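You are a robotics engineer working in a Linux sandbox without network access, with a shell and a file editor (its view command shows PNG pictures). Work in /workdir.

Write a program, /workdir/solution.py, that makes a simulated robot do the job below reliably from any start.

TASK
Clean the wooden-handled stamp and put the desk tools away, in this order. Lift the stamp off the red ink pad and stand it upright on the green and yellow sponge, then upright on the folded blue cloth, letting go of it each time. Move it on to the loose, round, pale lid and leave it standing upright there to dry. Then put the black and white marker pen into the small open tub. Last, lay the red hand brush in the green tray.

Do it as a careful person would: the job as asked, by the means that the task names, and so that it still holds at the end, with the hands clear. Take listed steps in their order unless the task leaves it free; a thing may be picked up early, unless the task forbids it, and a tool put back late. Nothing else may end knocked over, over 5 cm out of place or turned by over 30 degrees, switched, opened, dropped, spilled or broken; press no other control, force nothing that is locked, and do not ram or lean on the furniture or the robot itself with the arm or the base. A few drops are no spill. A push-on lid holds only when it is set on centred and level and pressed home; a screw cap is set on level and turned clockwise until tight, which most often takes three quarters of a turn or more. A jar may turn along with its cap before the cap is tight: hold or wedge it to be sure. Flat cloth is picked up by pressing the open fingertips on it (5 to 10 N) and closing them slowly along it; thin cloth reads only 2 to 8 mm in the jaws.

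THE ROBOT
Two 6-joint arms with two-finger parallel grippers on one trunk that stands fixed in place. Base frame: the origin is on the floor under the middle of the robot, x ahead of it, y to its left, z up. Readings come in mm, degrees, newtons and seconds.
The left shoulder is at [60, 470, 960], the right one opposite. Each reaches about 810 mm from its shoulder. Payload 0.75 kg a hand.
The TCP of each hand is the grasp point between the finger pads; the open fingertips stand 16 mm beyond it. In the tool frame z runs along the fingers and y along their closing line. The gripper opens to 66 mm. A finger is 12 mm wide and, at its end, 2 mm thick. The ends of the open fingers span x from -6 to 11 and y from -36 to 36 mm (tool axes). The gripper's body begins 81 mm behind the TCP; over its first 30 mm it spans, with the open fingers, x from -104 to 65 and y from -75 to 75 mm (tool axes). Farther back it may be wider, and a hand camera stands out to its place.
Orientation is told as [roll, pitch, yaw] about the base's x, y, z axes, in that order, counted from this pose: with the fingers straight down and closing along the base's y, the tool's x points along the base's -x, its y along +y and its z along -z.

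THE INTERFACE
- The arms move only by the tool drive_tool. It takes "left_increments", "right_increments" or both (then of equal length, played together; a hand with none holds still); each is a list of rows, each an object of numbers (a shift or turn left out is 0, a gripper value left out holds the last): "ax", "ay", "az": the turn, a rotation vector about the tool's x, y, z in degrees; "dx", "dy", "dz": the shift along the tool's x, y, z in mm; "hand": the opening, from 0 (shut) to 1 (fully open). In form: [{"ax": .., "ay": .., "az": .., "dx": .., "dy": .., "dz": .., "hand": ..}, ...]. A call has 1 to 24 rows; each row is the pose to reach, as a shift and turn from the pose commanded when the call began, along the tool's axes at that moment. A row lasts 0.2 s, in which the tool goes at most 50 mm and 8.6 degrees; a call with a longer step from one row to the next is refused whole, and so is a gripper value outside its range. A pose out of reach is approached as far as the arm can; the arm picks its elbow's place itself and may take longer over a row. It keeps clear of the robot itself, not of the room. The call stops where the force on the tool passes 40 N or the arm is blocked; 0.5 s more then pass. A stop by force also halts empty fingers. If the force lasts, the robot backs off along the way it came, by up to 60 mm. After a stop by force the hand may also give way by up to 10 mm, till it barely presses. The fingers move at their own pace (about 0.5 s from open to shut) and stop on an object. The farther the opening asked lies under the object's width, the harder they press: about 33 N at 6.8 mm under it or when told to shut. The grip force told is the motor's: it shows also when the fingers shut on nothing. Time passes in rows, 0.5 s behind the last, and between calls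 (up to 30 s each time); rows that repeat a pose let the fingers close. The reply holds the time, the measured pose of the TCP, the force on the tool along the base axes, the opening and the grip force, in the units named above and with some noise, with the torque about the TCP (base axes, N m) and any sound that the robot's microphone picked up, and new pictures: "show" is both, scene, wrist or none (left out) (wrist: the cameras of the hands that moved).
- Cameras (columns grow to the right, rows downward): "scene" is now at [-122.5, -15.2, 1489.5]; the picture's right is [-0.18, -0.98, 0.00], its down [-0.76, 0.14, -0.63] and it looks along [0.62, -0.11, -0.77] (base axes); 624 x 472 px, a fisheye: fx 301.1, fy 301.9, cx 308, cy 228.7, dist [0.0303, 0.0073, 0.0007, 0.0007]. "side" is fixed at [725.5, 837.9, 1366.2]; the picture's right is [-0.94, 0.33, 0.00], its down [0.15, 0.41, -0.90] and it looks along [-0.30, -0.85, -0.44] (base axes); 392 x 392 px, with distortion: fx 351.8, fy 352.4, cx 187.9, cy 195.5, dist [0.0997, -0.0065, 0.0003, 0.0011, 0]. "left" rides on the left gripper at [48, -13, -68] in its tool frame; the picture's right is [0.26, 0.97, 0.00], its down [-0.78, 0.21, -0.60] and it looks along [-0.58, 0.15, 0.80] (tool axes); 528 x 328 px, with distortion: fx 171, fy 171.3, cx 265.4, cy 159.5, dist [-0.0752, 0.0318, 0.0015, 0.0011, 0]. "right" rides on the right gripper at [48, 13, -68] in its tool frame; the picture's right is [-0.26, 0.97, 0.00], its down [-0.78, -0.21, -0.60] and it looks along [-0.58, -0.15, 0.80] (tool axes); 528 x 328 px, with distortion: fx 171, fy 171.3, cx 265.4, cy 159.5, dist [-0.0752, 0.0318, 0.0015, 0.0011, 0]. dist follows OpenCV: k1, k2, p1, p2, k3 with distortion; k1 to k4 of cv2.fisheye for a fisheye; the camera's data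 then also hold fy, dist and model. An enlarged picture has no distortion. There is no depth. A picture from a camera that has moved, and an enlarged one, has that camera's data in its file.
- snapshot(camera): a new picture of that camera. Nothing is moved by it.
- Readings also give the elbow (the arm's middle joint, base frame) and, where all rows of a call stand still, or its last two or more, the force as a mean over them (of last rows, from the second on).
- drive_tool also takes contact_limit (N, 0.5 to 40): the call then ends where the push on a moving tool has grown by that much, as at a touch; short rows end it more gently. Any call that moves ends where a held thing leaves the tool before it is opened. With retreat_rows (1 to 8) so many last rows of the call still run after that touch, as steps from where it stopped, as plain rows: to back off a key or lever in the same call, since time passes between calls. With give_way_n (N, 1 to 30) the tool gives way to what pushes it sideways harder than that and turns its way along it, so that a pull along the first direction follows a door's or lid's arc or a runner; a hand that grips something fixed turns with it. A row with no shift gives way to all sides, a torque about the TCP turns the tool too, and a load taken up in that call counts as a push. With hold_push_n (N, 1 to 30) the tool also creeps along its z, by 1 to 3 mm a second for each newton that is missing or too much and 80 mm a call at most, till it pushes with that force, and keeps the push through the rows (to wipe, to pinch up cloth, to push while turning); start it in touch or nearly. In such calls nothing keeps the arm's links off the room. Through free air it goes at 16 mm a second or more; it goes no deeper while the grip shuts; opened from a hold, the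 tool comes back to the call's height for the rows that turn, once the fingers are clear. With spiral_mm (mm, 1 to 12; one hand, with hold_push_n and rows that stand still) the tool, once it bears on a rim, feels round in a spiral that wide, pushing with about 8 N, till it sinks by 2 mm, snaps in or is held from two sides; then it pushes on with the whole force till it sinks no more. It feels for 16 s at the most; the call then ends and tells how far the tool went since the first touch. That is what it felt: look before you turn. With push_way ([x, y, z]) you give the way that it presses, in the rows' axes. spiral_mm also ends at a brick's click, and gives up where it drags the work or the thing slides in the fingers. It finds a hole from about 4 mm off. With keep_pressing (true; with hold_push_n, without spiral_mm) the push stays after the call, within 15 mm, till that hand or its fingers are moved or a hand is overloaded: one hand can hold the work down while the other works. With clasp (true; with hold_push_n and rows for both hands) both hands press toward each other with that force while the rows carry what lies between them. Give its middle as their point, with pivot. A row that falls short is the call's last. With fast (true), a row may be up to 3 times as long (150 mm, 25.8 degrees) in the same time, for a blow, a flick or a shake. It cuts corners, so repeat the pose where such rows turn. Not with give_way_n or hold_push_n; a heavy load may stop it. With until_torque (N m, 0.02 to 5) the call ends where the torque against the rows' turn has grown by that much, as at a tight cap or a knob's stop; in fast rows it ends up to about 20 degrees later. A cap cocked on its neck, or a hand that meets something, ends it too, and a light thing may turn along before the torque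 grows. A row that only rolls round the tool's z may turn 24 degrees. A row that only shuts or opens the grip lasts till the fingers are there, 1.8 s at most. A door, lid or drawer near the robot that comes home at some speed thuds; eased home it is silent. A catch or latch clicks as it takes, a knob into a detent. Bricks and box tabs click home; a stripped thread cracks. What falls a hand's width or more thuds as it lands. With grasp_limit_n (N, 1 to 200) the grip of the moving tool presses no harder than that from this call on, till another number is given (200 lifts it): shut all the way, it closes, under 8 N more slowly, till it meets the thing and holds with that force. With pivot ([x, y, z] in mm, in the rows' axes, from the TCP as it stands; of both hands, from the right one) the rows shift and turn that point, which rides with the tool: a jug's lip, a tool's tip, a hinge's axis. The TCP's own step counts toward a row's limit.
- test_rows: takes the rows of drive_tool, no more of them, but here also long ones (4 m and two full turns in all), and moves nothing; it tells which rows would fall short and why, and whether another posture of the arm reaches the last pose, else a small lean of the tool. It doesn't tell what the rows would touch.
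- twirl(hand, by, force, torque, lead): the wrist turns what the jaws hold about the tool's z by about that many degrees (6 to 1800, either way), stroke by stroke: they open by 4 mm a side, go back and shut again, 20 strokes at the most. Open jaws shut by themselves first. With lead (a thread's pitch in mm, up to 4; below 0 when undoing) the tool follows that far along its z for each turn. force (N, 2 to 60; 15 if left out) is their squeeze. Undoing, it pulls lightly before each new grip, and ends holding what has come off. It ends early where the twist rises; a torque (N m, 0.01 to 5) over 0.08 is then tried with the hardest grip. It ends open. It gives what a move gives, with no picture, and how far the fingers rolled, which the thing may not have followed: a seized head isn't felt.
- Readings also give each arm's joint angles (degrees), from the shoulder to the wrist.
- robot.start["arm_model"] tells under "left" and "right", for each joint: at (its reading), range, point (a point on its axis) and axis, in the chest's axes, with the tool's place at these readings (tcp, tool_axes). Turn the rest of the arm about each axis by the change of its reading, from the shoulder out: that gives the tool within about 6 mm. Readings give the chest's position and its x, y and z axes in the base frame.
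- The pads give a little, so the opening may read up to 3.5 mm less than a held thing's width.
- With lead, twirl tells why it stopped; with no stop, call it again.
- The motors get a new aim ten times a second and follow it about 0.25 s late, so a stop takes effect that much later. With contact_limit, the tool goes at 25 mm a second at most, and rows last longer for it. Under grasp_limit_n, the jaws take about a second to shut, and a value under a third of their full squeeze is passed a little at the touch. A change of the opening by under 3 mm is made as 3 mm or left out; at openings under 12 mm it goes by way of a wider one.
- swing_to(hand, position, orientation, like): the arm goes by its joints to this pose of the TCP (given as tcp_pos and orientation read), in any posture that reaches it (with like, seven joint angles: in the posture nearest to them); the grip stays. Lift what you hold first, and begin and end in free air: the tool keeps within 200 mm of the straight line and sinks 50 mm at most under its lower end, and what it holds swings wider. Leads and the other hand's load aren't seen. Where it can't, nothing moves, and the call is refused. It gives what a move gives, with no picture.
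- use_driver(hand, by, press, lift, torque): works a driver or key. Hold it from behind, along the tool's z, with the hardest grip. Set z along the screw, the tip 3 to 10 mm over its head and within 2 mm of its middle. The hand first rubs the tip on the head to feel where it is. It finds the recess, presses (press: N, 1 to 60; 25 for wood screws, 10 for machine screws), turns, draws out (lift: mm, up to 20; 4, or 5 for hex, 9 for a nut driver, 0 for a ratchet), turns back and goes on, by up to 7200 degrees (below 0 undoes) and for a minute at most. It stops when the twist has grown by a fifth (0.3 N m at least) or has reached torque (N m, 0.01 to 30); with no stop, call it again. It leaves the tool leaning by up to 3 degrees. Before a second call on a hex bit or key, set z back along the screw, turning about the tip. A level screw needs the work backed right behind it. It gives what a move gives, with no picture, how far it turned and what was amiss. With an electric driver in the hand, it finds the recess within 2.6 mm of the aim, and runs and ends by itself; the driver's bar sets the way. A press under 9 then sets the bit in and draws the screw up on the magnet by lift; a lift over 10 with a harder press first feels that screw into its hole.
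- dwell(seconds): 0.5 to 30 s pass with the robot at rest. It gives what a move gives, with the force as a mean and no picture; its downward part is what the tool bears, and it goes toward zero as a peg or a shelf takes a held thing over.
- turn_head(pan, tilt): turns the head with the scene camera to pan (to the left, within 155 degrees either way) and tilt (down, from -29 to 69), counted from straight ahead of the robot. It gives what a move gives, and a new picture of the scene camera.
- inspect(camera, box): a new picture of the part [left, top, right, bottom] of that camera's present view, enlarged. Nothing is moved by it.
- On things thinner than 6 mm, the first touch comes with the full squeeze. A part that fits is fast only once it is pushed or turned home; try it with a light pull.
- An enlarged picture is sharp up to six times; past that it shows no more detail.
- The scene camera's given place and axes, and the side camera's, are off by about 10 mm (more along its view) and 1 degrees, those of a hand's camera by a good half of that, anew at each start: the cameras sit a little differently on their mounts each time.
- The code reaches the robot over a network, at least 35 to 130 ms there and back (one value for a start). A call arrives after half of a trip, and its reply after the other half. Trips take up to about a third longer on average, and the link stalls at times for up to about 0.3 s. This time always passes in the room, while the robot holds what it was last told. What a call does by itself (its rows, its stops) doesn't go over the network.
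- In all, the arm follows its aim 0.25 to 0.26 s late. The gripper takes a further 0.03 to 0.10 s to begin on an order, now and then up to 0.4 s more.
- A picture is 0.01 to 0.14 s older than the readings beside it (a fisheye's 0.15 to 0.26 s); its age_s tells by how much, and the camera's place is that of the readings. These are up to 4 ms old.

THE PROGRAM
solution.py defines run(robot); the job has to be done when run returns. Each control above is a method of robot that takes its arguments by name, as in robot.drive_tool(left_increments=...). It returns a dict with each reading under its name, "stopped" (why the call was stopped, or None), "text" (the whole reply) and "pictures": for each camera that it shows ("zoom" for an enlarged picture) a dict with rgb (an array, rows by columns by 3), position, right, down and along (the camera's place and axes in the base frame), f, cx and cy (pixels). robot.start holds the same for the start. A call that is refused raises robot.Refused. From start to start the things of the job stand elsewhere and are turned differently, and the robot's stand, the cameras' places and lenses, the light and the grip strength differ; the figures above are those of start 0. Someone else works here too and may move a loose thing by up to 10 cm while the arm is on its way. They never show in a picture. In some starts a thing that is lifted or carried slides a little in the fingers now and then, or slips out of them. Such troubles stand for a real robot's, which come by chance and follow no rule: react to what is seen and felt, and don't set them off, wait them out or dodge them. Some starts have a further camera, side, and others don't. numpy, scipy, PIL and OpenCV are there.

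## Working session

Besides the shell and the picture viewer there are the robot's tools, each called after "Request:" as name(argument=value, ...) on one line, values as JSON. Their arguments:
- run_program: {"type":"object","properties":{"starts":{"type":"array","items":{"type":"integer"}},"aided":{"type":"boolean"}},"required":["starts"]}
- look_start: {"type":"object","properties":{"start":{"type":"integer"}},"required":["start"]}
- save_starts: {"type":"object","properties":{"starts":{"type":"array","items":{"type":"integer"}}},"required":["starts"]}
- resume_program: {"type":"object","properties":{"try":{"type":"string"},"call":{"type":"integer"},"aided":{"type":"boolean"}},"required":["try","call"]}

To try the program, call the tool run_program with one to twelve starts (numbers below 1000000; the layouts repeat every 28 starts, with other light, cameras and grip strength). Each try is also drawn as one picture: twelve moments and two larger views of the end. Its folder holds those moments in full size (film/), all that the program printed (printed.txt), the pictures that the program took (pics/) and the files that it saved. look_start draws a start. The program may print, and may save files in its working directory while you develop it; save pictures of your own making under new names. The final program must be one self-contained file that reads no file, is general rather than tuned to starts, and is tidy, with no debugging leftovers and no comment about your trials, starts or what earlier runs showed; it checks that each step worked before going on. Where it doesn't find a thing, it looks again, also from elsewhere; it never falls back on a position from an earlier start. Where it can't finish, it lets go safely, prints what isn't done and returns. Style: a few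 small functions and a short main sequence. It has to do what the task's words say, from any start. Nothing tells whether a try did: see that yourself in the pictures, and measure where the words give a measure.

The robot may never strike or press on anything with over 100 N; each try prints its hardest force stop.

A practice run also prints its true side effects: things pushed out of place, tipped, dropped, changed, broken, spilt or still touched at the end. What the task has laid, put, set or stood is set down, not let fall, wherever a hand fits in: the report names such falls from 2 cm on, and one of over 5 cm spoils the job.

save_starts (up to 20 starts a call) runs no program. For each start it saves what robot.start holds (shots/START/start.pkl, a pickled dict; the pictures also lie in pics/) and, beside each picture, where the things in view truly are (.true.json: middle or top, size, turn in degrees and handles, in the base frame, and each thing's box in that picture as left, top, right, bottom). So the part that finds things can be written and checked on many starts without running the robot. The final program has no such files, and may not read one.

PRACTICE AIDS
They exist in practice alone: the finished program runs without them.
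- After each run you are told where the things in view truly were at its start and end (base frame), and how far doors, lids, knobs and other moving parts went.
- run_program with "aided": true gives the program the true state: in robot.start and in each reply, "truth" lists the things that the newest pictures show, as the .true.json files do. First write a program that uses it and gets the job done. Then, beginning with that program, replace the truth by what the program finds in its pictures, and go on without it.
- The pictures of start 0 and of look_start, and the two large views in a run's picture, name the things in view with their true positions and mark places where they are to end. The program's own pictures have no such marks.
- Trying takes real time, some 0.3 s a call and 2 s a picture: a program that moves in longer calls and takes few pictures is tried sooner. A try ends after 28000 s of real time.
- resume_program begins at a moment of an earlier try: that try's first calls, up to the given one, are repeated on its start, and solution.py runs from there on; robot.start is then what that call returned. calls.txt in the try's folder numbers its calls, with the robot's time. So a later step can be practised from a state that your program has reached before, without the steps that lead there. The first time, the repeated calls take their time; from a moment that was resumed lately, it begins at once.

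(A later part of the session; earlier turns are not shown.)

Request:
run_program(starts=[49,59,70,33,35,37], aided=true)

```text
start 49: the program ran to its end; ended at 304 s after 215 calls; force stops 0; side effects: none; picture: runs/021_start49/film.png
truly, at the start (base frame, mm): rubber stamp middle [274.0, 67.0, 913.0], turned -90.0 degrees; sponge middle [528.0, 109.0, 876.0]; folded cleaning cloth middle [547.0, -76.0, 870.0], turned -86.0 degrees; lid middle [290.0, -93.0, 865.0], turned -90.0 degrees; marker pen middle [291.0, -234.0, 869.0], turned -18.0 degrees; tub top [417.0, -237.0, 864.0], turned -98.0 degrees; hand brush middle [244.0, -495.0, 899.0], turned -93.0 degrees; display tray top [445.0, -587.0, 864.0], turned -106.0 degrees; small bowl cover tub middle [417.0, -237.0, 894.0], turned -98.0 degrees; display tray middle [445.0, -587.0, 880.0], turned -106.0 degrees; delivery note middle [420.0, 267.0, 860.0], turned -90.0 degrees; kitchen scale middle [555.0, 442.0, 869.0], turned 0.0 degrees; empty label core middle [530.0, 247.0, 891.0], turned -90.0 degrees
truly, at the end (base frame, mm): rubber stamp middle [292.0, -92.0, 908.0], turned -58.0 degrees; sponge middle [528.0, 110.0, 876.0]; folded cleaning cloth middle [547.0, -76.0, 870.0], turned -86.0 degrees; lid middle [291.0, -92.0, 865.0], turned -90.0 degrees; marker pen middle [427.0, -221.0, 918.0], turned 59.0 degrees; tub top [418.0, -235.0, 864.0], turned -99.0 degrees; hand brush middle [450.0, -573.0, 903.0], turned -108.0 degrees; display tray top [445.0, -587.0, 864.0], turned -106.0 degrees; kitchen scale middle [555.0, 442.0, 869.0], turned 0.0 degrees; delivery note middle [420.0, 267.0, 860.0], turned -90.0 degrees
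truly, parts that move: kitchen scale tare button slides from 0 (shut) to 2 (open) mm: -0 at the start, -0 to -0 on the way, -0 at the end; top bench drawer slides from 0 (shut) to 400 (open) mm: 0 at the start, 0 to 0 on the way, 0 at the end; front carton flap turns from 0 (shut) to 150 (open) degrees: 128 at the start, 128 to 128 on the way, 128 at the end; clear key slides from 0 (shut) to 4 (open) mm: -0 at the start, -0 to -0 on the way, -0 at the end; left carton flap turns from 0 (shut) to 150 (open) degrees: 108 at the start, 108 to 108 on the way, 108 at the end; print key slides from 0 (shut) to 4 (open) mm: -0 at the start, -0 to -0 on the way, -0 at the end; station power switch turns from -12 (shut) to 12 (open) degrees: 12 at the start, 12 to 12 on the way, 12 at the end; right carton flap turns from 0 (shut) to 150 (open) degrees: 112 at the start, 112 to 112 on the way, 112 at the end
The stamp is on the sponge.
The stamp is on the cloth.
The stamp is on the lid.
pen to tub: the pen is not where it was
pen to tub: the pen is not in the hand
The pen is in the tub.
The brush is in the tray.
Done.

start 59: the program ran to its end; ended at 333 s after 278 calls; force stops 0; side effects: none; picture: runs/021_start59/film.png
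truly, at the start (base frame, mm): rubber stamp middle [274.0, 105.0, 913.0], turned -90.0 degrees; sponge middle [567.0, 187.0, 876.0]; folded cleaning cloth middle [569.0, -5.0, 870.0], turned -47.0 degrees; lid middle [290.0, -55.0, 865.0], turned -90.0 degrees; marker pen middle [268.0, -188.0, 869.0], turned 21.0 degrees; tub top [539.0, -206.0, 864.0], turned -124.0 degrees; hand brush middle [251.0, -505.0, 899.0], turned 79.0 degrees; display tray top [455.0, -497.0, 864.0], turned 99.0 degrees; ink pad middle [310.0, 105.0, 868.0], turned -90.0 degrees; small bowl cover tub middle [539.0, -206.0, 894.0], turned -124.0 degrees; delivery note middle [420.0, 305.0, 860.0], turned -90.0 degrees; display tray middle [455.0, -497.0, 880.0], turned 99.0 degrees; empty label core middle [530.0, 285.0, 891.0], turned -90.0 degrees; front carton flap middle [694.0, 55.0, 1007.0], turned to 128.0 degrees (shut 0.0, open 150.0)
truly, at the end (base frame, mm): rubber stamp middle [295.0, -52.0, 908.0], turned -57.0 degrees; sponge middle [566.0, 187.0, 876.0]; folded cleaning cloth middle [567.0, -6.0, 870.0], turned -47.0 degrees; lid middle [291.0, -52.0, 865.0], turned -90.0 degrees; marker pen middle [554.0, -196.0, 918.0], turned 35.0 degrees; tub top [540.0, -205.0, 864.0], turned -123.0 degrees; hand brush middle [460.0, -507.0, 903.0], turned 96.0 degrees; display tray top [455.0, -496.0, 864.0], turned 99.0 degrees; kitchen scale middle [555.0, 480.0, 869.0], turned 0.0 degrees; delivery note middle [420.0, 305.0, 860.0], turned -90.0 degrees; empty label core middle [530.0, 285.0, 891.0], turned -90.0 degrees
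truly, parts that move: front carton flap turns from 0 (shut) to 150 (open) degrees: 128 at the start, 128 to 128 on the way, 128 at the end; kitchen scale tare button slides from 0 (shut) to 2 (open) mm: -0 at the start, -0 to -0 on the way, -0 at the end; top bench drawer slides from 0 (shut) to 400 (open) mm: 0 at the start, 0 to 0 on the way, 0 at the end; left carton flap turns from 0 (shut) to 150 (open) degrees: 108 at the start, 108 to 108 on the way, 108 at the end; clear key slides from 0 (shut) to 4 (open) mm: -0 at the start, -0 to -0 on the way, -0 at the end; station power switch turns from -12 (shut) to 12 (open) degrees: 12 at the start, 12 to 12 on the way, 12 at the end; print key slides from 0 (shut) to 4 (open) mm: -0 at the start, -0 to -0 on the way, -0 at the end; right carton flap turns from 0 (shut) to 150 (open) degrees: 112 at the start, 112 to 112 on the way, 112 at the end
The stamp is on the sponge.
The stamp is on the cloth.
The stamp is on the lid.
The pen is in the tub.
The brush is in the tray.
Done.

start 70: the program ran to its end; ended at 243 s after 189 calls; force stops 0; side effects: none; picture: runs/021_start70/film.png
truly, at the start (base frame, mm): rubber stamp middle [274.0, 84.0, 913.0], turned -90.0 degrees; sponge middle [547.0, 128.0, 876.0]; folded cleaning cloth middle [460.0, -46.0, 870.0], turned 0.0 degrees; lid middle [290.0, -76.0, 865.0], turned -90.0 degrees; marker pen middle [224.0, -227.0, 869.0], turned 87.0 degrees; tub top [415.0, -211.0, 864.0], turned -97.0 degrees; hand brush middle [255.0, -545.0, 899.0], turned 89.0 degrees; display tray top [443.0, -504.0, 864.0], turned 75.0 degrees; small bowl cover tub middle [415.0, -211.0, 894.0], turned -97.0 degrees; display tray middle [443.0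, -504.0, 880.0], turned 75.0 degrees; delivery note middle [420.0, 284.0, 860.0], turned -90.0 degrees; kitchen scale middle [555.0, 459.0, 869.0], turned 0.0 degrees; empty label core middle [530.0, 264.0, 891.0], turned -90.0 degrees; kitchen scale tare button middle [610.0, 373.0, 879.0], slid to -0.0 (shut 0.0, open 2.0)
truly, at the end (base frame, mm): rubber stamp middle [287.0, -75.0, 908.0], turned -73.0 degrees; sponge middle [546.0, 128.0, 876.0]; folded cleaning cloth middle [460.0, -47.0, 870.0], turned 0.0 degrees; lid middle [291.0, -75.0, 865.0], turned -90.0 degrees; marker pen middle [427.0, -195.0, 918.0], turned 56.0 degrees; tub top [418.0, -209.0, 864.0], turned -97.0 degrees; hand brush middle [441.0, -524.0, 903.0], turned 71.0 degrees; display tray top [443.0, -504.0, 864.0], turned 75.0 degrees; kitchen scale middle [555.0, 459.0, 869.0], turned 0.0 degrees; delivery note middle [420.0, 284.0, 860.0], turned -90.0 degrees
truly, parts that move: kitchen scale tare button slides from 0 (shut) to 2 (open) mm: -0 at the start, -0 to -0 on the way, -0 at the end; top bench drawer slides from 0 (shut) to 400 (open) mm: 0 at the start, 0 to 0 on the way, 0 at the end; front carton flap turns from 0 (shut) to 150 (open) degrees: 128 at the start, 128 to 128 on the way, 128 at the end; clear key slides from 0 (shut) to 4 (open) mm: -0 at the start, -0 to -0 on the way, -0 at the end; left carton flap turns from 0 (shut) to 150 (open) degrees: 108 at the start, 108 to 108 on the way, 108 at the end; print key slides from 0 (shut) to 4 (open) mm: -0 at the start, -0 to -0 on the way, -0 at the end; station power switch turns from -12 (shut) to 12 (open) degrees: 12 at the start, 12 to 12 on the way, 12 at the end; left cupboard door turns from 0 (shut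) to 105 (open) degrees: 0 at the start, 0 to 0 on the way, 0 at the end
The stamp is on the sponge.
The stamp is on the cloth.
The stamp is on the lid.
The pen is in the tub.
The brush is in the tray.
Done.

start 33: the program ran to its end; ended at 234 s after 187 calls; force stops 0; side effects: none; picture: runs/021_start33/film.png
truly, at the start (base frame, mm): rubber stamp middle [324.0, 124.0, 913.0], turned -90.0 degrees; sponge middle [514.0, 187.0, 876.0]; folded cleaning cloth middle [612.0, -5.0, 870.0], turned -142.0 degrees; lid middle [340.0, -36.0, 865.0], turned -90.0 degrees; marker pen middle [330.0, -291.0, 869.0], turned 85.0 degrees; tub top [416.0, -190.0, 864.0], turned -47.0 degrees; hand brush middle [271.0, -384.0, 899.0], turned -93.0 degrees; display tray top [478.0, -564.0, 864.0], turned 113.0 degrees; small bowl cover tub middle [416.0, -190.0, 894.0], turned -47.0 degrees; ink pad middle [360.0, 124.0, 868.0], turned -90.0 degrees; display tray middle [478.0, -564.0, 880.0], turned 113.0 degrees; delivery note middle [470.0, 324.0, 860.0], turned -90.0 degrees
truly, at the end (base frame, mm): rubber stamp middle [343.0, -38.0, 908.0], turned -99.0 degrees; sponge middle [514.0, 187.0, 876.0]; folded cleaning cloth middle [610.0, -4.0, 870.0], turned -142.0 degrees; lid middle [341.0, -38.0, 865.0], turned -90.0 degrees; marker pen middle [426.0, -174.0, 918.0], turned 56.0 degrees; tub top [417.0, -188.0, 864.0], turned -47.0 degrees; hand brush middle [497.0, -568.0, 903.0], turned -68.0 degrees; display tray top [478.0, -564.0, 864.0], turned 113.0 degrees; delivery note middle [470.0, 324.0, 860.0], turned -90.0 degrees; kitchen scale middle [605.0, 499.0, 869.0], turned 0.0 degrees
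truly, parts that move: top bench drawer slides from 0 (shut) to 400 (open) mm: 0 at the start, 0 to 0 on the way, 0 at the end; front carton flap turns from 0 (shut) to 150 (open) degrees: 128 at the start, 128 to 128 on the way, 128 at the end; kitchen scale tare button slides from 0 (shut) to 2 (open) mm: -0 at the start, -0 to -0 on the way, -0 at the end; clear key slides from 0 (shut) to 4 (open) mm: -0 at the start, -0 to -0 on the way, -0 at the end; print key slides from 0 (shut) to 4 (open) mm: -0 at the start, -0 to -0 on the way, -0 at the end; station power switch turns from -12 (shut) to 12 (open) degrees: 12 at the start, 12 to 12 on the way, 12 at the end; right carton flap turns from 0 (shut) to 150 (open) degrees: 112 at the start, 112 to 112 on the way, 112 at the end; left carton flap turns from 0 (shut) to 150 (open) degrees: 108 at the start, 108 to 108 on the way, 108 at the end
The stamp is on the sponge.
The stamp is on the cloth.
The stamp is on the lid.
The pen is in the tub.
The brush is in the tray.
Done.

start 35: the program ran to its end; ended at 254 s after 198 calls; force stops 0; side effects: none; picture: runs/021_start35/film.png
truly, at the start (base frame, mm): rubber stamp middle [274.0, 21.0, 913.0], turned -90.0 degrees; sponge middle [573.0, 89.0, 876.0]; folded cleaning cloth middle [460.0, -109.0, 870.0], turned 0.0 degrees; lid middle [290.0, -139.0, 865.0], turned -90.0 degrees; marker pen middle [315.0, -267.0, 869.0], turned 177.0 degrees; tub top [501.0, -279.0, 864.0], turned -10.0 degrees; hand brush middle [282.0, -572.0, 899.0], turned 83.0 degrees; display tray top [505.0, -551.0, 864.0], turned 84.0 degrees; display tray middle [505.0, -551.0, 880.0], turned 84.0 degrees; small bowl cover tub middle [501.0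, -279.0, 894.0], turned -10.0 degrees; kitchen scale middle [555.0, 396.0, 869.0], turned 0.0 degrees; delivery note middle [420.0, 221.0, 860.0], turned -90.0 degrees; empty label core middle [530.0, 201.0, 891.0], turned -90.0 degrees; kitchen scale tare button middle [610.0, 310.0, 879.0], slid to -0.0 (shut 0.0, open 2.0)
truly, at the end (base frame, mm): rubber stamp middle [292.0, -137.0, 908.0], turned -67.0 degrees; sponge middle [573.0, 89.0, 876.0]; folded cleaning cloth middle [459.0, -109.0, 870.0], turned 0.0 degrees; lid middle [290.0, -137.0, 865.0], turned -90.0 degrees; marker pen middle [511.0, -263.0, 918.0], turned -126.0 degrees; tub top [501.0, -275.0, 864.0], turned -10.0 degrees; hand brush middle [515.0, -570.0, 903.0], turned 87.0 degrees; display tray top [505.0, -551.0, 864.0], turned 85.0 degrees; kitchen scale middle [555.0, 396.0, 869.0], turned 0.0 degrees
truly, parts that move: kitchen scale tare button slides from 0 (shut) to 2 (open) mm: -0 at the start, -0 to -0 on the way, -0 at the end; top bench drawer slides from 0 (shut) to 400 (open) mm: 0 at the start, 0 to 0 on the way, 0 at the end; front carton flap turns from 0 (shut) to 150 (open) degrees: 128 at the start, 128 to 128 on the way, 128 at the end; left carton flap turns from 0 (shut) to 150 (open) degrees: 108 at the start, 108 to 108 on the way, 108 at the end; clear key slides from 0 (shut) to 4 (open) mm: -0 at the start, -0 to -0 on the way, -0 at the end; print key slides from 0 (shut) to 4 (open) mm: -0 at the start, -0 to -0 on the way, -0 at the end; station power switch turns from -12 (shut) to 12 (open) degrees: 12 at the start, 12 to 12 on the way, 12 at the end; right carton flap turns from 0 (shut) to 150 (open) degrees: 112 at the start, 112 to 112 on the way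, 112 at the end
The stamp is on the sponge.
The stamp is on the cloth.
The stamp is on the lid.
The pen is in the tub.
The brush is in the tray.
Done.

start 37: the program ran to its end; ended at 445 s after 365 calls; force stops 0; side effects: none; picture: runs/021_start37/film.png
truly, at the start (base frame, mm): rubber stamp middle [274.0, 104.0, 913.0], turned -90.0 degrees; sponge middle [550.0, 203.0, 876.0]; folded cleaning cloth middle [540.0, -52.0, 870.0], turned -84.0 degrees; lid middle [290.0, -56.0, 865.0], turned -90.0 degrees; marker pen middle [270.0, -189.0, 869.0], turned -25.0 degrees; tub top [467.0, -256.0, 864.0], turned -15.0 degrees; hand brush middle [260.0, -563.0, 899.0], turned 99.0 degrees; display tray top [460.0, -530.0, 864.0], turned 105.0 degrees; small bowl cover tub middle [467.0, -256.0, 894.0], turned -15.0 degrees; delivery note middle [420.0, 304.0, 860.0], turned -90.0 degrees; display tray middle [460.0, -530.0, 880.0], turned 105.0 degrees; kitchen scale middle [555.0, 479.0, 869.0], turned 0.0 degrees; empty label core middle [530.0, 284.0, 891.0], turned -90.0 degrees
truly, at the end (base frame, mm): rubber stamp middle [293.0, -58.0, 908.0], turned -56.0 degrees; sponge middle [548.0, 202.0, 876.0]; folded cleaning cloth middle [541.0, -53.0, 870.0], turned -84.0 degrees; lid middle [291.0, -53.0, 865.0], turned -90.0 degrees; marker pen middle [481.0, -240.0, 919.0], turned 50.0 degrees; tub top [470.0, -253.0, 864.0], turned -15.0 degrees; hand brush middle [461.0, -553.0, 903.0], turned 106.0 degrees; display tray top [460.0, -527.0, 864.0], turned 105.0 degrees; kitchen scale middle [555.0, 479.0, 869.0], turned 0.0 degrees; delivery note middle [420.0, 304.0, 860.0], turned -90.0 degrees; empty label core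 middle [530.0, 284.0, 891.0], turned -90.0 degrees
truly, parts that move: kitchen scale tare button slides from 0 (shut) to 2 (open) mm: -0 at the start, -0 to -0 on the way, -0 at the end; top bench drawer slides from 0 (shut) to 400 (open) mm: 0 at the start, 0 to 0 on the way, 0 at the end; front carton flap turns from 0 (shut) to 150 (open) degrees: 128 at the start, 128 to 128 on the way, 128 at the end; clear key slides from 0 (shut) to 4 (open) mm: -0 at the start, -0 to -0 on the way, -0 at the end; print key slides from 0 (shut) to 4 (open) mm: -0 at the start, -0 to -0 on the way, -0 at the end; left carton flap turns from 0 (shut) to 150 (open) degrees: 108 at the start, 108 to 108 on the way, 108 at the end; station power switch turns from -12 (shut) to 12 (open) degrees: 12 at the start, 12 to 12 on the way, 12 at the end; right carton flap turns from 0 (shut) to 150 (open) degrees: 112 at the start, 112 to 112 on the way, 112 at the end
The stamp is on the sponge.
The stamp is on the cloth.
The stamp is on the lid.
The pen is in the tub.
The brush is in the tray.
Done.
```

```bash
cd /workdir; cat dev/sum.sh; dev/sum.sh 021; cat dev/d.sh
```

```text
#!/bin/bash
# sum.sh RUN : order of steps, the stamp's true rests, mishaps
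for r in /workdir/runs/$1_*; do echo "${r##*start}:" $(grep -h '^==\|truth left\|PRINT\|STOP\|Error' $r/dbg.txt | grep -v 'PRINT The\|left sponge\|left cloth\|left lid\|left tub\|left tray' | sed -E 's/truth left [a-z]+//; s/\.0([],)])/\1/g; s/== [a-z]+ //; s/ left/ L/; s/ right/ R/; s/[(),]//g' | cut -c1-70 | tr '\n' ';'); done
33: sponge L; [517 187 931] -72 0;cloth L; [587 6 919] -80 0;lid L; [343 -38 908] -99 0;tub R; [426 -174 918] 56 57;tray R; [497 -568 903] -68 0;PRINT Done.;
35: sponge L; [578 91 931] -62 0;cloth L; [463 -113 919] -82 0;lid R; [292 -137 908] -67 0;tub R; [511 -263 918] -126 53;tray R; [515 -570 903] 87 0;PRINT Done.;
37: sponge L; [544 195 931] -59 0;cloth L; [543 -58 919] -74 0;lid R; [293 -58 908] -56 0;tub R; [481 -240 919] 50 58;tray R; [499 -594 903] 106 0;tray R; [491 -586 903] 106 0;tray R; [475 -577 903] 105 0;tray R; [461 -553 903] 106 0;PRINT Done.;
49: sponge L; [523 106 931] -66 0;cloth L; [537 -68 919] -77 0;lid R; [292 -92 908] -58 0;tub R;PRINT pen to tub: the pen is not where it was;tub R; STOP stopped in row 5 right hand: the held thing L the tool; the co;PRINT pen to tub: the pen is not in the hand;tub R; [427 -221 918] 59 47;tray R; [450 -573 903] -108 0;PRINT Done.;
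59: sponge L; [563 176 931] -60 0;cloth L; [567 -1 919] -74 0;lid R; [295 -52 908] -57 0;tub R; [554 -196 918] 35 46;tray R; [480 -550 903] 96 0;tray R; [460 -507 903] 96 0;PRINT Done.;
70: sponge L; [549 126 931] -67 0;cloth L; [455 -37 919] -85 0;lid R; [287 -75 908] -73 0;tub R; [427 -195 918] 56 47;tray R; [441 -524 903] 71 0;PRINT Done.;
#!/bin/bash
# d.sh RUN [from to] : compact debug log
grep -n "" /workdir/runs/$1/dbg.txt | grep -v ' tips ' | sed -E 's/  +/ /g; s/\[ /[/g; s/\.0([],)])/\1/g; s/ gap [0-9.]+ J/ J/' | cut -c1-150 | awk -F: -v a=${2:-1} -v b=${3:-9999} '$1>=a && $1<=b'
```

```bash
cd /workdir; dev/d.sh 021_start37 | cut -c1-190 | head -230
```

```text
3: m#4 park<park_arms l t=3 [304 534 1158] e [-1.8 -1.9 -1.6] [0 0 0] F [-11 -4 -10] J [-15 -17 89 0 108 0]
4: m#5 park<park_arms r t=7 [15 -724 1153] e [-0.9 -2.9 -6.6] [2 -1 0] F [-1 -12 11] J [-100 -15 88 0 109 0]
5: fit#6 core 0.96 ([518, 282, 860], -5) None
6: fit#6 stamp 0.86 ([266, 96, 874], 92) ([274, 104, 913], -90, 0)
7: fit#7 pen 0.82 ([272, -198, 860], -24) ([270, -189, 869], -25, 0)
8: fit#8 brush 0.91 ([270, -565, 860], -78) ([260, -563, 899], 99, 0)
9: fit#6 sponge 0.98 ([539, 201, 860], 27) ([550, 203, 876], None, None)
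10: fit#7 cloth 0.91 ([536, -55, 860], 11) ([540, -52, 870], -84, 0)
11: fit#7 tub 0.98 ([476, -263, 860], -9) ([467, -256, 894], -15, 0)
12: fit#7 lid 0.98 ([288, -65, 860], -1) ([290, -56, 865], -90, 0)
13: fit#8 tray 0.77 ([477, -540, 860], 107) ([460, -530, 880], 105, 0)
14: fit#9 sponge 0.98 ([537, 201, 860], 26) ([550, 203, 876], None, None)
15: fit#10 stamp 0.77 ([266, 96, 874], 92) ([274, 104, 913], -90, 0)
16: options [(11, 'l', 0), (14, 'l', 1), (18, 'l', 2), (22, 'l', 3), (336, 'r', 0), (272, 'r', 1), (235, 'r', 2), (191, 'r', 3)]
17:== stamp sponge left
18: options [(11, 'l', 0), (14, 'l', 1), (18, 'l', 2), (22, 'l', 3)]
19: m#11 go<approach l t=20 [226 180 1073] e [5.7 0.6 -7.2] [1 0 0] F [7 -11 7] J [60 -23 115 0 59 0]
20: m#12 go<approach l t=21 [220 180 1014] e [-0.4 0.7 4. ] [0 0 0] F [5 -7 6] J [61 -23 127 0 45 0]
22: fit#13 hand:stamp 0.90 ([280, 102, 874], 89) [13.8 5.9 -0.4] ([274, 104, 913], -90, 0)
23: m#14 go<approach l t=22 [260 129 980] e [-1.5 4.1 -1.7] [0 0 0] F [-8 10 -2] J [59 -8 120 1 38 -1]
25: fit#15 hand:stamp 0.80 ([280, 104, 874], 89) [4.2 2.6 1. ] ([274, 104, 913], -90, 0)
26: grip 66 gap 65.9
27: m#17 go<pick l t=25 [270 113 962] e [1.3 -1.5 0.8] [0 0 0] F [-7 11 -2] J [59 -3 118 0 36 -1]
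28: m#18 go<pick l t=26 [275 104 952] e [2. -3.2 6.6] [-1 -1 0] F [2 0 6] J [60 -1 118 -1 32 1]
29: m#19 go<pick l t=27 [274 102 937] e [-1.9 -0.2 1.9] [0 0 0] F [2 -2 7] J [60 1 119 0 30 0]
30: grip 0 gap 28.9
31: truth grasped stamp ([274, 103, 913], -90, 0)
32: m#21 rise<pick l t=29 [272 102 1006] e [-2.6 1.5 -19.3] [2 1 0] F [-1 0 -10] J [60 -3 109 0 47 0]
33: m#22 rise<pick l t=30 [273 101 1025] e [1.2 -1.1 0. ] [0 0 0] F [-1 -2 -11] J [60 -4 106 0 50 0]
34: truth lifted stamp ([271, 103, 1002], -91, 2)
35: m#23 go<line_up l t=33 [545 207 1038] e [-1.3 1.5 13.4] [-2 0 0] F [-19 9 -8] J [28 18 76 2 55 -1]
36: m#24 go<line_up l t=34 [548 205 1005] e [2.1 -0.4 6.5] [0 -1 0] F [3 0 6] J [28 20 80 0 50 0]
37: m#25 go<line_up l t=35 [546 206 999] e [0.1 0.6 -0.1] [0 0 0] F [3 -2 7] J [28 20 80 0 50 0]
38: fit#26 sponge 0.96 ([537, 199, 860], 28) ([550, 203, 876], None, None)
39: fit#26 held:stamp 0.52 ([537, 207, 937], 123) [-0.6 5.5 0. ] [-0. -0. 3.] ([546, 207, 977], -59, 1)
40: m#27 rise<line_up l t=37 [545 206 1007] e [-1.5 0.5 -12.1] [1 1 0] F [-14 8 -7] J [29 20 78 0 52 0]
41: m#28 go<line_up l t=38 [546 200 1023] e [-0.4 2. 4.4] [0 0 0] F [-16 11 -8] J [29 20 76 0 55 1]
42: m#29 go<line_up l t=39 [547 196 1005] e [-0.1 -2.6 6.4] [0 -1 0] F [4 0 6] J [30 20 78 -1 51 1]
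43: m#30 go<line_up l t=40 [546 196 1000] e [-0.2 -2.3 0.9] [0 0 0] F [4 -2 7] J [30 20 79 -1 50 1]
44: fit#31 sponge 0.93 ([536, 200, 860], 28) ([550, 203, 876], None, None)
45: fit#31 held:stamp 0.56 ([537, 197, 938], 123) [-0.1 -0.2 -0. ] [-0. -0. 0.] ([546, 198, 978], -60, 1)
46: truth hover stamp ([546, 198, 978], -60, 1)
47: m#32 go<put l t=41 [546 199 976] e [-0.3 0.6 -0.3] [0 0 0] F [2 -2 6] J [29 22 82 -1 47 1]
48: m#33 put<transfer l t=44 [548 198 950] e [0. 0. 0.] [0 0 0] F [5 -5 10] J [29 23 85 -1 42 1]
49: m#34 put<transfer l t=47 [547 198 950] e [0. 0. 0.] [0 0 0] F [1 -2 8] J [29 23 85 -1 42 1]
50: truth down stamp ([547, 201, 929], -59, 1)
51: dz -4.0
52: fit#35 sponge 0.54 ([536, 202, 860], 26) ([550, 203, 876], None, None)
53: grip 60.9 gap 61.0
54: m#37 let_go<put l t=50 [522 214 1003] e [-0.2 1.2 -25. ] [1 2 0] F [-3 0 -9] J [29 16 84 0 53 1]
55: grip 66 gap 65.9
56: m#39 rise<let_go l t=53 [521 216 1069] e [-1.1 1.1 -0.8] [0 0 0] F [-2 1 -10] J [29 15 72 -1 65 1]
57: truth left stamp ([544, 195, 931], -59, 0)
58: truth left sponge ([549, 203, 876], None, None)
59: fit#40 sponge 0.63 ([535, 201, 860], 26) ([549, 203, 876], None, None)
60: fit#41 stamp 0.96 ([533, 194, 892], 123) ([544, 195, 931], -59, 0)
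61: offset [-4.7 -5.4]
62:PRINT The stamp is on the sponge.
63: fit#42 cloth 0.90 ([537, -55, 860], 10) ([540, -52, 870], -84, 0)
64: fit#43 stamp 0.96 ([533, 194, 892], 123) ([544, 195, 931], -59, 0)
65: options [(188, 'l', 0), (124, 'l', 1), (86, 'l', 2), (58, 'l', 3), (418, 'r', 0), (336, 'r', 1), (299, 'r', 2), (256, 'r', 3)]
66:== stamp cloth left
67: options [(188, 'l', 0), (124, 'l', 1), (86, 'l', 2), (58, 'l', 3)]
68: m#44 go<approach l t=56 [471 263 1036] e [1.3 -2.8 7.7] [-1 -1 0] F [16 -7 5] J [21 2 97 17 54 -34]
70: fit#45 hand:stamp 0.89 ([543, 198, 887], 117) [9.6 3.3 -5.2] ([544, 195, 931], -59, 0)
71: m#46 go<approach l t=58 [512 228 995] e [1.1 0.7 19.6] [-1 -2 0] F [2 -2 5] J [19 8 115 93 25 -109]
72: m#47 go<approach l t=59 [512 228 973] e [0.9 0.8 -1.9] [0 0 0] F [2 -1 6] J [18 10 116 94 25 -110]
74: fit#48 hand:stamp 0.34 ([544, 187, 889], 114) [1.2 -4.7 2.6] ([544, 195, 931], -59, 0)
75: grip 66 gap 65.9
76: m#50 go<pick l t=61 [520 205 960] e [-2.8 0.9 -4.7] [0 1 0] F [-14 7 0] J [21 14 112 93 23 -108]
77: m#51 go<pick l t=62 [522 205 963] e [-0.6 0.2 -2. ] [0 0 0] F [-13 4 2] J [21 14 112 95 23 -110]
78: m#52 go<pick l t=63 [534 193 957] e [1.1 0.7 0.8] [0 0 0] F [-14 7 2] J [22 17 109 97 23 -111]
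79: m#53 go<pick l t=64 [540 185 951] e [-0.4 -0.2 0.8] [0 0 0] F [-12 8 4] J [23 19 107 98 22 -112]
80: grip 0 gap 28.5
81: truth grasped stamp ([544, 195, 931], -59, 1)
82: m#55 rise<pick l t=66 [540 185 1003] e [-0.6 0.8 -21.8] [1 2 0] F [-1 0 -10] J [23 14 102 68 24 -79]
83: m#56 rise<pick l t=68 [540 184 1025] e [0.6 -1.4 -0.2] [0 0 0] F [-1 0 -9] J [23 12 99 60 26 -72]
84: truth lifted stamp ([543, 190, 1000], -58, 9)
85: m#57 go<line_up l t=70 [545 -62 1046] e [0.9 1.7 21.1] [-1 -3 0] F [-25 23 -7] J [42 45 43 34 37 -41]
86: m#58 go<line_up l t=71 [545 -67 991] e [1.4 -3.4 6.4] [0 -1 0] F [5 -4 5] J [42 48 48 40 32 -48]
87: m#59 go<line_up l t=72 [543 -65 980] e [-0.9 -1.4 -4.4] [0 1 0] F [7 -6 5] J [42 48 49 41 32 -48]
88: fit#60 cloth 0.68 ([538, -52, 860], 98) ([540, -52, 870], -84, 0)
89: fit#60 held:stamp 0.14 ([553, -66, 921], 104) [17.2 -11.3 0. ] [-0. -0. 7.] ([548, -61, 956], -76, 11)
90: m#61 rise<line_up l t=74 [541 -62 972] e [2.2 -0.4 -31.5] [2 2 1] F [8 -7 -6] J [42 48 49 38 34 -45]
91: m#62 rise<line_up l t=75 [535 -56 1008] e [-1.6 0.2 3.7] [0 0 0] F [25 -21 -1] J [42 44 50 35 36 -42]
92: m#63 go<line_up l t=76 [529 -50 1004] e [1.2 0.1 0.1] [0 0 0] F [24 -20 -1] J [42 41 57 41 31 -49]
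93: m#64 go<line_up l t=77 [527 -49 988] e [-1.1 1.7 4.3] [0 0 0] F [18 -15 -1] J [42 41 61 46 28 -54]
94: fit#65 cloth 0.70 ([537, -55, 860], 12) ([540, -52, 870], -84, 0)
95: fit#65 held:stamp 0.14 ([535, -50, 929], 107) [-2.1 0.2 0. ] [-0. -0. 3.] ([532, -44, 964], -75, 11)
96: truth hover stamp ([532, -44, 964], -75, 11)
97: m#66 go<put l t=79 [528 -53 990] e [-0. 0.2 29. ] [-2 -2 0] F [4 -3 6] J [43 41 61 50 26 -59]
98: m#67 put<transfer l t=82 [529 -54 953] e [0. 0. 0.] [0 0 0] F [5 -3 5] J [43 44 64 59 23 -69]
99: m#68 put<transfer l t=85 [529 -55 950] e [0. 0. 0.] [0 0 0] F [3 -2 9] J [43 44 64 63 22 -73]
100: truth down stamp ([537, -49, 925], -75, 13)
101: dz 11.2
102: fit#69 cloth 0.58 ([537, -58, 860], 7) ([540, -52, 870], -84, 0)
103: grip 60.9 gap 60.7
104: m#71 let_go<put l t=87 [508 -12 974] e [0.2 -1.7 -25.7] [1 1 0] F [16 -15 -6] J [41 34 77 62 24 -73]
105: grip 66 gap 65.9
106: m#73 rise<let_go l t=90 [504 -8 1064] e [-3.5 3. -6.2] [0 1 0] F [-1 0 -9] J [41 28 67 41 35 -48]
107: truth left stamp ([543, -58, 919], -74, 0)
108: truth left cloth ([540, -53, 870], -84, 0)
109: fit#74 cloth 0.83 ([537, -51, 860], 97) ([540, -53, 870], -84, 0)
110: fit#75 stamp 0.90 ([544, -60, 880], 109) ([543, -58, 919], -74, 0)
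111: offset [-9. -6.1]
112:PRINT The stamp is on the cloth.
113: fit#76 lid 0.98 ([288, -65, 860], 0) ([290, -56, 865], -90, 0)
114: fit#77 stamp 0.89 ([544, -60, 880], 109) ([543, -58, 919], -74, 0)
115: options [(180, 'l', 0), (116, 'l', 1), (80, 'l', 2), (47, 'l', 3), (32, 'r', 0), (17, 'r', 1), (22, 'r', 2), (26, 'r', 3)]
116:== stamp lid right
117: m#78 park<transfer l t=96 [306 542 1164] e [-0.2 6.1 3.8] [-3 -2 0] F [13 3 10] J [-19 -17 88 3 108 -3]
118: options [(32, 'r', 0), (17, 'r', 1), (22, 'r', 2), (26, 'r', 3)]
119: m#80 go<approach r t=106 [473 -126 1061] e [1.5 -5.1 -19.2] [-2 1 0] F [-13 -12 -5] J [40 17 71 -1 64 0]
120: m#81 go<approach r t=107 [473 -117 1018] e [1.8 4. 1.4] [0 0 0] F [4 2 6] J [40 17 80 0 52 0]
122: fit#82 hand:stamp 0.86 ([551, -49, 878], 102) [6.9 11. -2.3] ([543, -58, 919], -74, 0)
123: m#83 go<approach r t=109 [524 -69 978] e [-3.9 -2.1 -2.1] [0 0 0] F [-13 -12 -2] J [41 28 74 0 38 0]
125: fit#84 hand:stamp 0.72 ([542, -46, 882], 105) [-13.1 -3. 4.2] ([543, -58, 919], -74, 0)
126: grip 66 gap 65.9
127: m#86 go<pick r t=111 [530 -54 966] e [1.4 2. 0.1] [0 0 0] F [-7 -8 1] J [42 31 72 0 37 0]
128: m#87 go<pick r t=112 [535 -49 950] e [-1.4 -0.4 -2.1] [0 0 0] F [-14 -13 -1] J [42 34 71 0 36 0]
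129: m#88 go<pick r t=113 [541 -42 944] e [-1.4 1.2 1.4] [0 0 0] F [-16 -14 -1] J [42 36 68 0 36 0]
130: grip 0 gap 27.8
131: truth grasped stamp ([543, -58, 919], -74, 0)
132: m#90 rise<pick r t=116 [535 -46 997] e [1.1 2. -28.1] [-2 2 0] F [0 -1 -8] J [42 34 60 1 48 -1]
133: m#91 rise<pick r t=117 [528 -53 1026] e [0.4 0.3 1.1] [0 0 0] F [1 0 -10] J [42 31 60 0 52 -1]
134: truth lifted stamp ([527, -68, 1002], -73, 3)
135: m#92 go<line_up r t=119 [287 -49 1033] e [1.7 -1.4 7.7] [0 -2 0] F [9 14 3] J [63 0 105 -4 34 3]
136: m#93 go<line_up r t=121 [283 -46 994] e [-1.6 1.9 15.7] [2 -1 0] F [0 1 7] J [62 2 111 0 25 1]
137: m#94 go<line_up r t=122 [284 -48 978] e [-0.7 -0.3 0.5] [0 0 0] F [0 2 6] J [62 3 112 -1 25 1]
138: fit#95 lid 0.72 ([288, -65, 860], 1) ([290, -56, 865], -90, 0)
139: fit#95 held:stamp 0.30 ([287, -73, 915], 126) [-0. -7.8 0. ] [-0. 0. 1.] ([289, -65, 952], -55, 1)
140: m#96 rise<line_up r t=123 [284 -51 980] e [0.2 -3.5 -17.3] [-2 1 0] F [-2 0 -9] J [62 3 110 0 28 1]
141: m#97 rise<line_up r t=124 [284 -51 994] e [-0.2 0.1 -3.6] [0 0 0] F [0 2 -9] J [62 2 108 0 32 0]
142: m#98 go<line_up r t=125 [286 -41 1005] e [0.8 -1.3 6.9] [0 0 0] F [-2 -5 -4] J [62 2 107 -1 30 2]
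143: m#99 go<line_up r t=126 [285 -36 991] e [0.6 4.1 13.5] [2 -1 0] F [1 1 6] J [63 4 109 -2 25 2]
144: m#100 go<line_up r t=127 [284 -38 979] e [-0.5 2. 1.6] [0 0 0] F [0 0 4] J [63 5 110 -2 25 2]
145: fit#101 lid 0.68 ([288, -65, 860], 0) ([290, -56, 865], -90, 0)
146: fit#101 held:stamp 0.30 ([288, -63, 916], 127) [0.2 -0.2 -0. ] [-0. -0. 1.] ([290, -56, 953], -55, 1)
147: truth hover stamp ([290, -56, 953], -55, 1)
148: m#102 go<put r t=128 [284 -42 952] e [-0.6 -2.1 -3.2] [0 0 0] F [-1 -4 3] J [63 7 113 -2 21 2]
149: m#103 put<transfer r t=131 [286 -39 935] e [0. 0. 0.] [0 0 0] F [0 0 8] J [63 8 114 -2 17 3]
150: m#104 put<transfer r t=134 [286 -39 935] e [0. 0. 0.] [0 0 0] F [0 2 10] J [63 8 114 -2 17 3]
151: truth down stamp ([293, -58, 909], -56, 1)
152: dz 1.9
153: fit#105 lid 0.65 ([289, -63, 860], -2) ([292, -53, 865], -90, 0)
154: grip 59.8 gap 59.6
155: m#107 let_go<put r t=137 [268 -72 990] e [-0.2 -0.9 -17.8] [-2 1 0] F [4 4 -8] J [63 -2 114 -2 30 2]
156: grip 66 gap 65.5
157: m#109 rise<let_go r t=139 [268 -74 1068] e [0.5 -1.4 -1.6] [0 0 0] F [0 2 -9] J [63 -6 103 -1 45 1]
158: truth left stamp ([293, -58, 908], -56, 0)
159: truth left lid ([291, -53, 865], -90, 0)
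160: fit#110 lid 0.75 ([289, -62, 860], 1) ([291, -53, 865], -90, 0)
161: fit#111 stamp 0.93 ([292, -66, 869], 129) ([293, -58, 908], -56, 0)
162: offset [3.3 -3.7]
163:PRINT The stamp is on the lid.
164: fit#112 tub 0.38 ([475, -265, 860], 3) ([467, -256, 894], -15, 0)
165: fit#113 pen 0.80 ([271, -198, 860], -23) ([270, -189, 869], -25, 0)
166: options [(605, 'l', 0), (714, 'l', 1), (11, 'r', 0), (10, 'r', 1)]
167:== pen tub right
168: options [(11, 'r', 0), (10, 'r', 1)]
169: m#114 go<approach r t=145 [225 -183 1091] e [-4.4 -2.2 10.6] [2 -1 1] F [-7 -10 -8] J [60 -6 92 0 93 83]
170: m#115 go<approach r t=146 [231 -181 1010] e [1.3 -0.2 5.8] [1 0 0] F [0 1 7] J [59 -4 104 0 79 83]
172: fit#116 hand:pen 0.76 ([288, -185, 856], -25) [17.1 13.3 -3.9] ([270, -189, 869], -25, 0)
173: m#117 go<approach r t=148 [326 -202 923] e [0.2 1.6 -2.6] [0 0 0] F [1 3 6] J [45 9 106 0 66 70]
175: fit#118 hand:pen 0.93 ([280, -187, 852], -24) [-7.2 -2. -2.4] ([270, -189, 869], -25, 0)
176: grip 38 gap 37.7
177: m#120 go<pick r t=150 [320 -204 907] e [0.8 0.6 0.9] [0 0 0] F [2 3 6] J [46 9 109 0 62 70]
178: m#121 pick<transfer r t=153 [320 -204 885] e [0. 0. 0.] [0 0 0] F [2 2 6] J [46 11 110 0 58 70]
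179: m#122 pick<transfer r t=156 [320 -204 875] e [0. 0. 0.] [0 0 0] F [-1 0 5] J [46 12 111 0 56 70]
180: m#123 pick<transfer r t=159 [321 -204 875] e [0. 0. 0.] [0 0 0] F [3 2 12] J [46 12 111 0 56 70]
181: m#124 pick<transfer r t=160 [320 -204 875] e [-0.3 -0.4 -2.9] [0 0 0] F [-5 -5 0] J [46 12 111 0 57 70]
182: grip 0 gap 19.2
183: truth grasped pen ([270, -188, 869], -24, 0)
184: m#126 rise<pick r t=163 [319 -205 1011] e [-1.6 -0.7 -14.1] [-1 1 0] F [1 1 -8] J [46 4 94 0 83 70]
185: truth lifted pen ([266, -189, 1006], -22, 2)
186: m#127 rise<line_up r t=165 [319 -205 1101] e [0.1 -0.1 3.7] [0 0 0] F [-2 -3 -8] J [46 4 78 0 100 70]
187: m#128 go<line_up r t=169 [498 -229 1111] e [-2.4 -0.8 13.6] [1 -1 0] F [1 0 6] J [17 -2 104 60 36 -73]
188: m#129 go<line_up r t=170 [504 -229 1080] e [2.8 -0.2 2.1] [0 0 0] F [2 0 7] J [17 1 106 64 34 -78]
189: fit#130 tub 0.94 ([475, -263, 860], -6) ([467, -256, 894], -15, 0)
190: fit#130 held:pen 0.44 ([527, -247, 1025], 34) [35.5 -1. 1.7] [9. 0. -3.] ([503, -247, 1033], 47, 73)
191: m#131 rise<line_up r t=171 [503 -230 1081] e [-0.7 -0.8 -15.6] [-1 2 0] F [-5 -2 -6] J [17 1 105 61 36 -74]
192: m#132 rise<line_up r t=172 [505 -229 1091] e [1.8 0.4 -5.9] [0 1 0] F [0 1 -8] J [17 1 102 57 37 -69]
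193: m#133 go<line_up r t=174 [478 -226 1101] e [2.2 0.3 4.4] [0 -1 0] F [10 4 -1] J [20 -4 103 44 39 -57]
194: m#134 go<line_up r t=174 [472 -227 1079] e [-4. -0.1 2.5] [0 0 0] F [14 4 3] J [20 -4 107 47 37 -60]
195: fit#135 tub 0.91 ([475, -263, 860], -2) ([467, -256, 894], -15, 0)
196: fit#135 held:pen 0.46 ([488, -250, 1023], 36) [-3.7 -0.8 -0.5] [-0. 2. -0.] ([465, -249, 1033], 48, 66)
197: m#136 rise<line_up r t=176 [470 -227 1088] e [-1.5 -0.5 -8.6] [0 1 0] F [1 2 -9] J [20 -4 105 44 39 -57]
198: m#137 go<line_up r t=177 [477 -227 1103] e [-2. 0.5 6. ] [0 0 0] F [-4 -1 -6] J [19 -4 104 47 38 -60]
199: m#138 go<line_up r t=178 [479 -227 1091] e [-0. 0.5 14.4] [1 -2 0] F [0 1 6] J [19 -4 106 52 36 -66]
200: m#139 go<line_up r t=179 [478 -228 1078] e [-0.6 -0.5 1.3] [0 0 0] F [1 1 5] J [19 -3 107 52 35 -66]
201: fit#140 tub 0.90 ([475, -263, 860], -3) ([467, -256, 894], -15, 0)
202: fit#140 held:pen 0.46 ([497, -249, 1022], 36) [1.1 0.4 0.1] [0. -0. 0.] ([474, -249, 1032], 48, 68)
203: truth hover pen ([474, -249, 1032], 48, 68)
204: m#141 go<put r t=181 [480 -228 1005] e [2.3 -0.9 0.9] [0 0 0] F [1 -2 5] J [19 2 116 69 28 -87]
205: m#142 go<put r t=183 [479 -228 981] e [1.1 -0.4 -0.9] [0 0 0] F [1 -2 7] J [19 4 118 79 27 -97]
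206: truth down pen ([478, -251, 937], 47, 68)
207: dz -0.9
208: fit#143 tub 0.78 ([474, -262, 860], -3) ([467, -256, 894], -15, 0)
209: grip 48.6 gap 48.5
210: m#145 let_go<put r t=186 [449 -264 1035] e [-0.6 0.3 -10.8] [0 1 0] F [11 5 -3] J [15 -7 120 61 35 -79]
211: grip 66 gap 65.5
212: m#147 rise<let_go r t=188 [449 -265 1064] e [0.2 -0.7 -6.1] [0 0 0] F [2 0 -9] J [15 -9 115 53 39 -69]
213: truth left pen ([481, -240, 919], 50, 58)
214: truth left tub ([470, -253, 894], -15, 0)
215: m#149 park<park_arms r t=195 [16 -723 1151] e [0.3 -1.5 -9. ] [2 -2 0] F [1 7 -10] J [-101 -16 89 2 109 -1]
216: fit#150 tub 0.86 ([479, -260, 860], -4) ([470, -253, 894], -15, 0)
217: fit#151 pen in tub 0.75 ([480, -258, 861], 54) None
218:PRINT The pen is in the tub.
219: fit#152 tray 0.77 ([477, -540, 860], 107) ([460, -530, 880], 105, 0)
220: fit#153 brush 0.90 ([270, -566, 860], -78) ([260, -563, 899], 99, 0)
221: options [(2224, 'l', 0), (2513, 'l', 1), (2075, 'l', 2), (1771, 'l', 3), (13, 'r', 0), (15, 'r', 1), (9, 'r', 2), (11, 'r', 3)]
222:== brush tray right
223: options [(13, 'r', 0), (15, 'r', 1), (9, 'r', 2), (11, 'r', 3)]
224: m#154 go<approach r t=200 [266 -555 1078] e [-0.9 -3.7 -1.6] [0 1 0] F [9 -6 7] J [-22 -25 111 -1 95 57]
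225: m#155 go<approach r t=201 [268 -551 1072] e [0.3 0.1 -0.2] [0 0 0] F [10 -6 7] J [-21 -26 113 0 93 57]
227: fit#156 hand:brush 0.95 ([253, -580, 856], -83) [-16.8 -14.1 -3.9] ([260, -563, 899], 99, 0)
228: m#157 go<approach r t=202 [254 -559 983] e [0.9 2.1 5.2] [0 -1 1] F [2 0 6] J [-24 -26 130 0 75 58]
230: fit#158 hand:brush 0.93 ([252, -579, 852], -82) [-4.4 2.4 -4.4] ([260, -563, 899], 99, 0)
231: grip 66 gap 65.5
232: m#160 go<pick r t=205 [253 -558 948] e [0.3 -0.8 0.1] [0 -1 0] F [-1 1 7] J [-25 -24 136 0 68 57]
233: m#161 go<pick r t=206 [255 -557 930] e [2.4 0.9 0.1] [0 0 0] F [0 -2 8] J [-24 -22 138 0 64 57]
234: m#162 go<pick r t=207 [253 -558 917] e [0.9 -0.5 -0.4] [0 0 0] F [0 1 7] J [-24 -21 140 0 61 57]
235: grip 0 gap 35.5
236: truth grasped brush ([260, -563, 899], 99, 0)
237: m#164 rise<pick r t=210 [250 -558 1013] e [-3.7 0.1 -12.3] [1 2 0] F [3 1 -10] J [-25 -27 125 0 84 57]
238: truth lifted brush ([257, -562, 994], 101, 2)
239: m#165 go<line_up r t=212 [456 -538 1036] e [-2.7 1. 11.3] [-1 -1 0] F [-15 1 -8] J [-9 8 85 -1 86 64]
240: m#166 go<line_up r t=213 [463 -539 997] e [4.7 -0.5 6. ] [0 0 0] F [2 0 4] J [-10 10 89 0 81 64]
241: m#167 go<line_up r t=214 [459 -539 985] e [0.2 -0.4 -6.1] [0 1 0] F [7 -1 2] J [-10 10 91 0 79 63]
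242: m#168 go<line_up r t=215 [459 -539 984] e [-0.1 -0.2 -6.8] [0 1 0] F [14 -1 1] J [-10 10 91 0 79 64]
```

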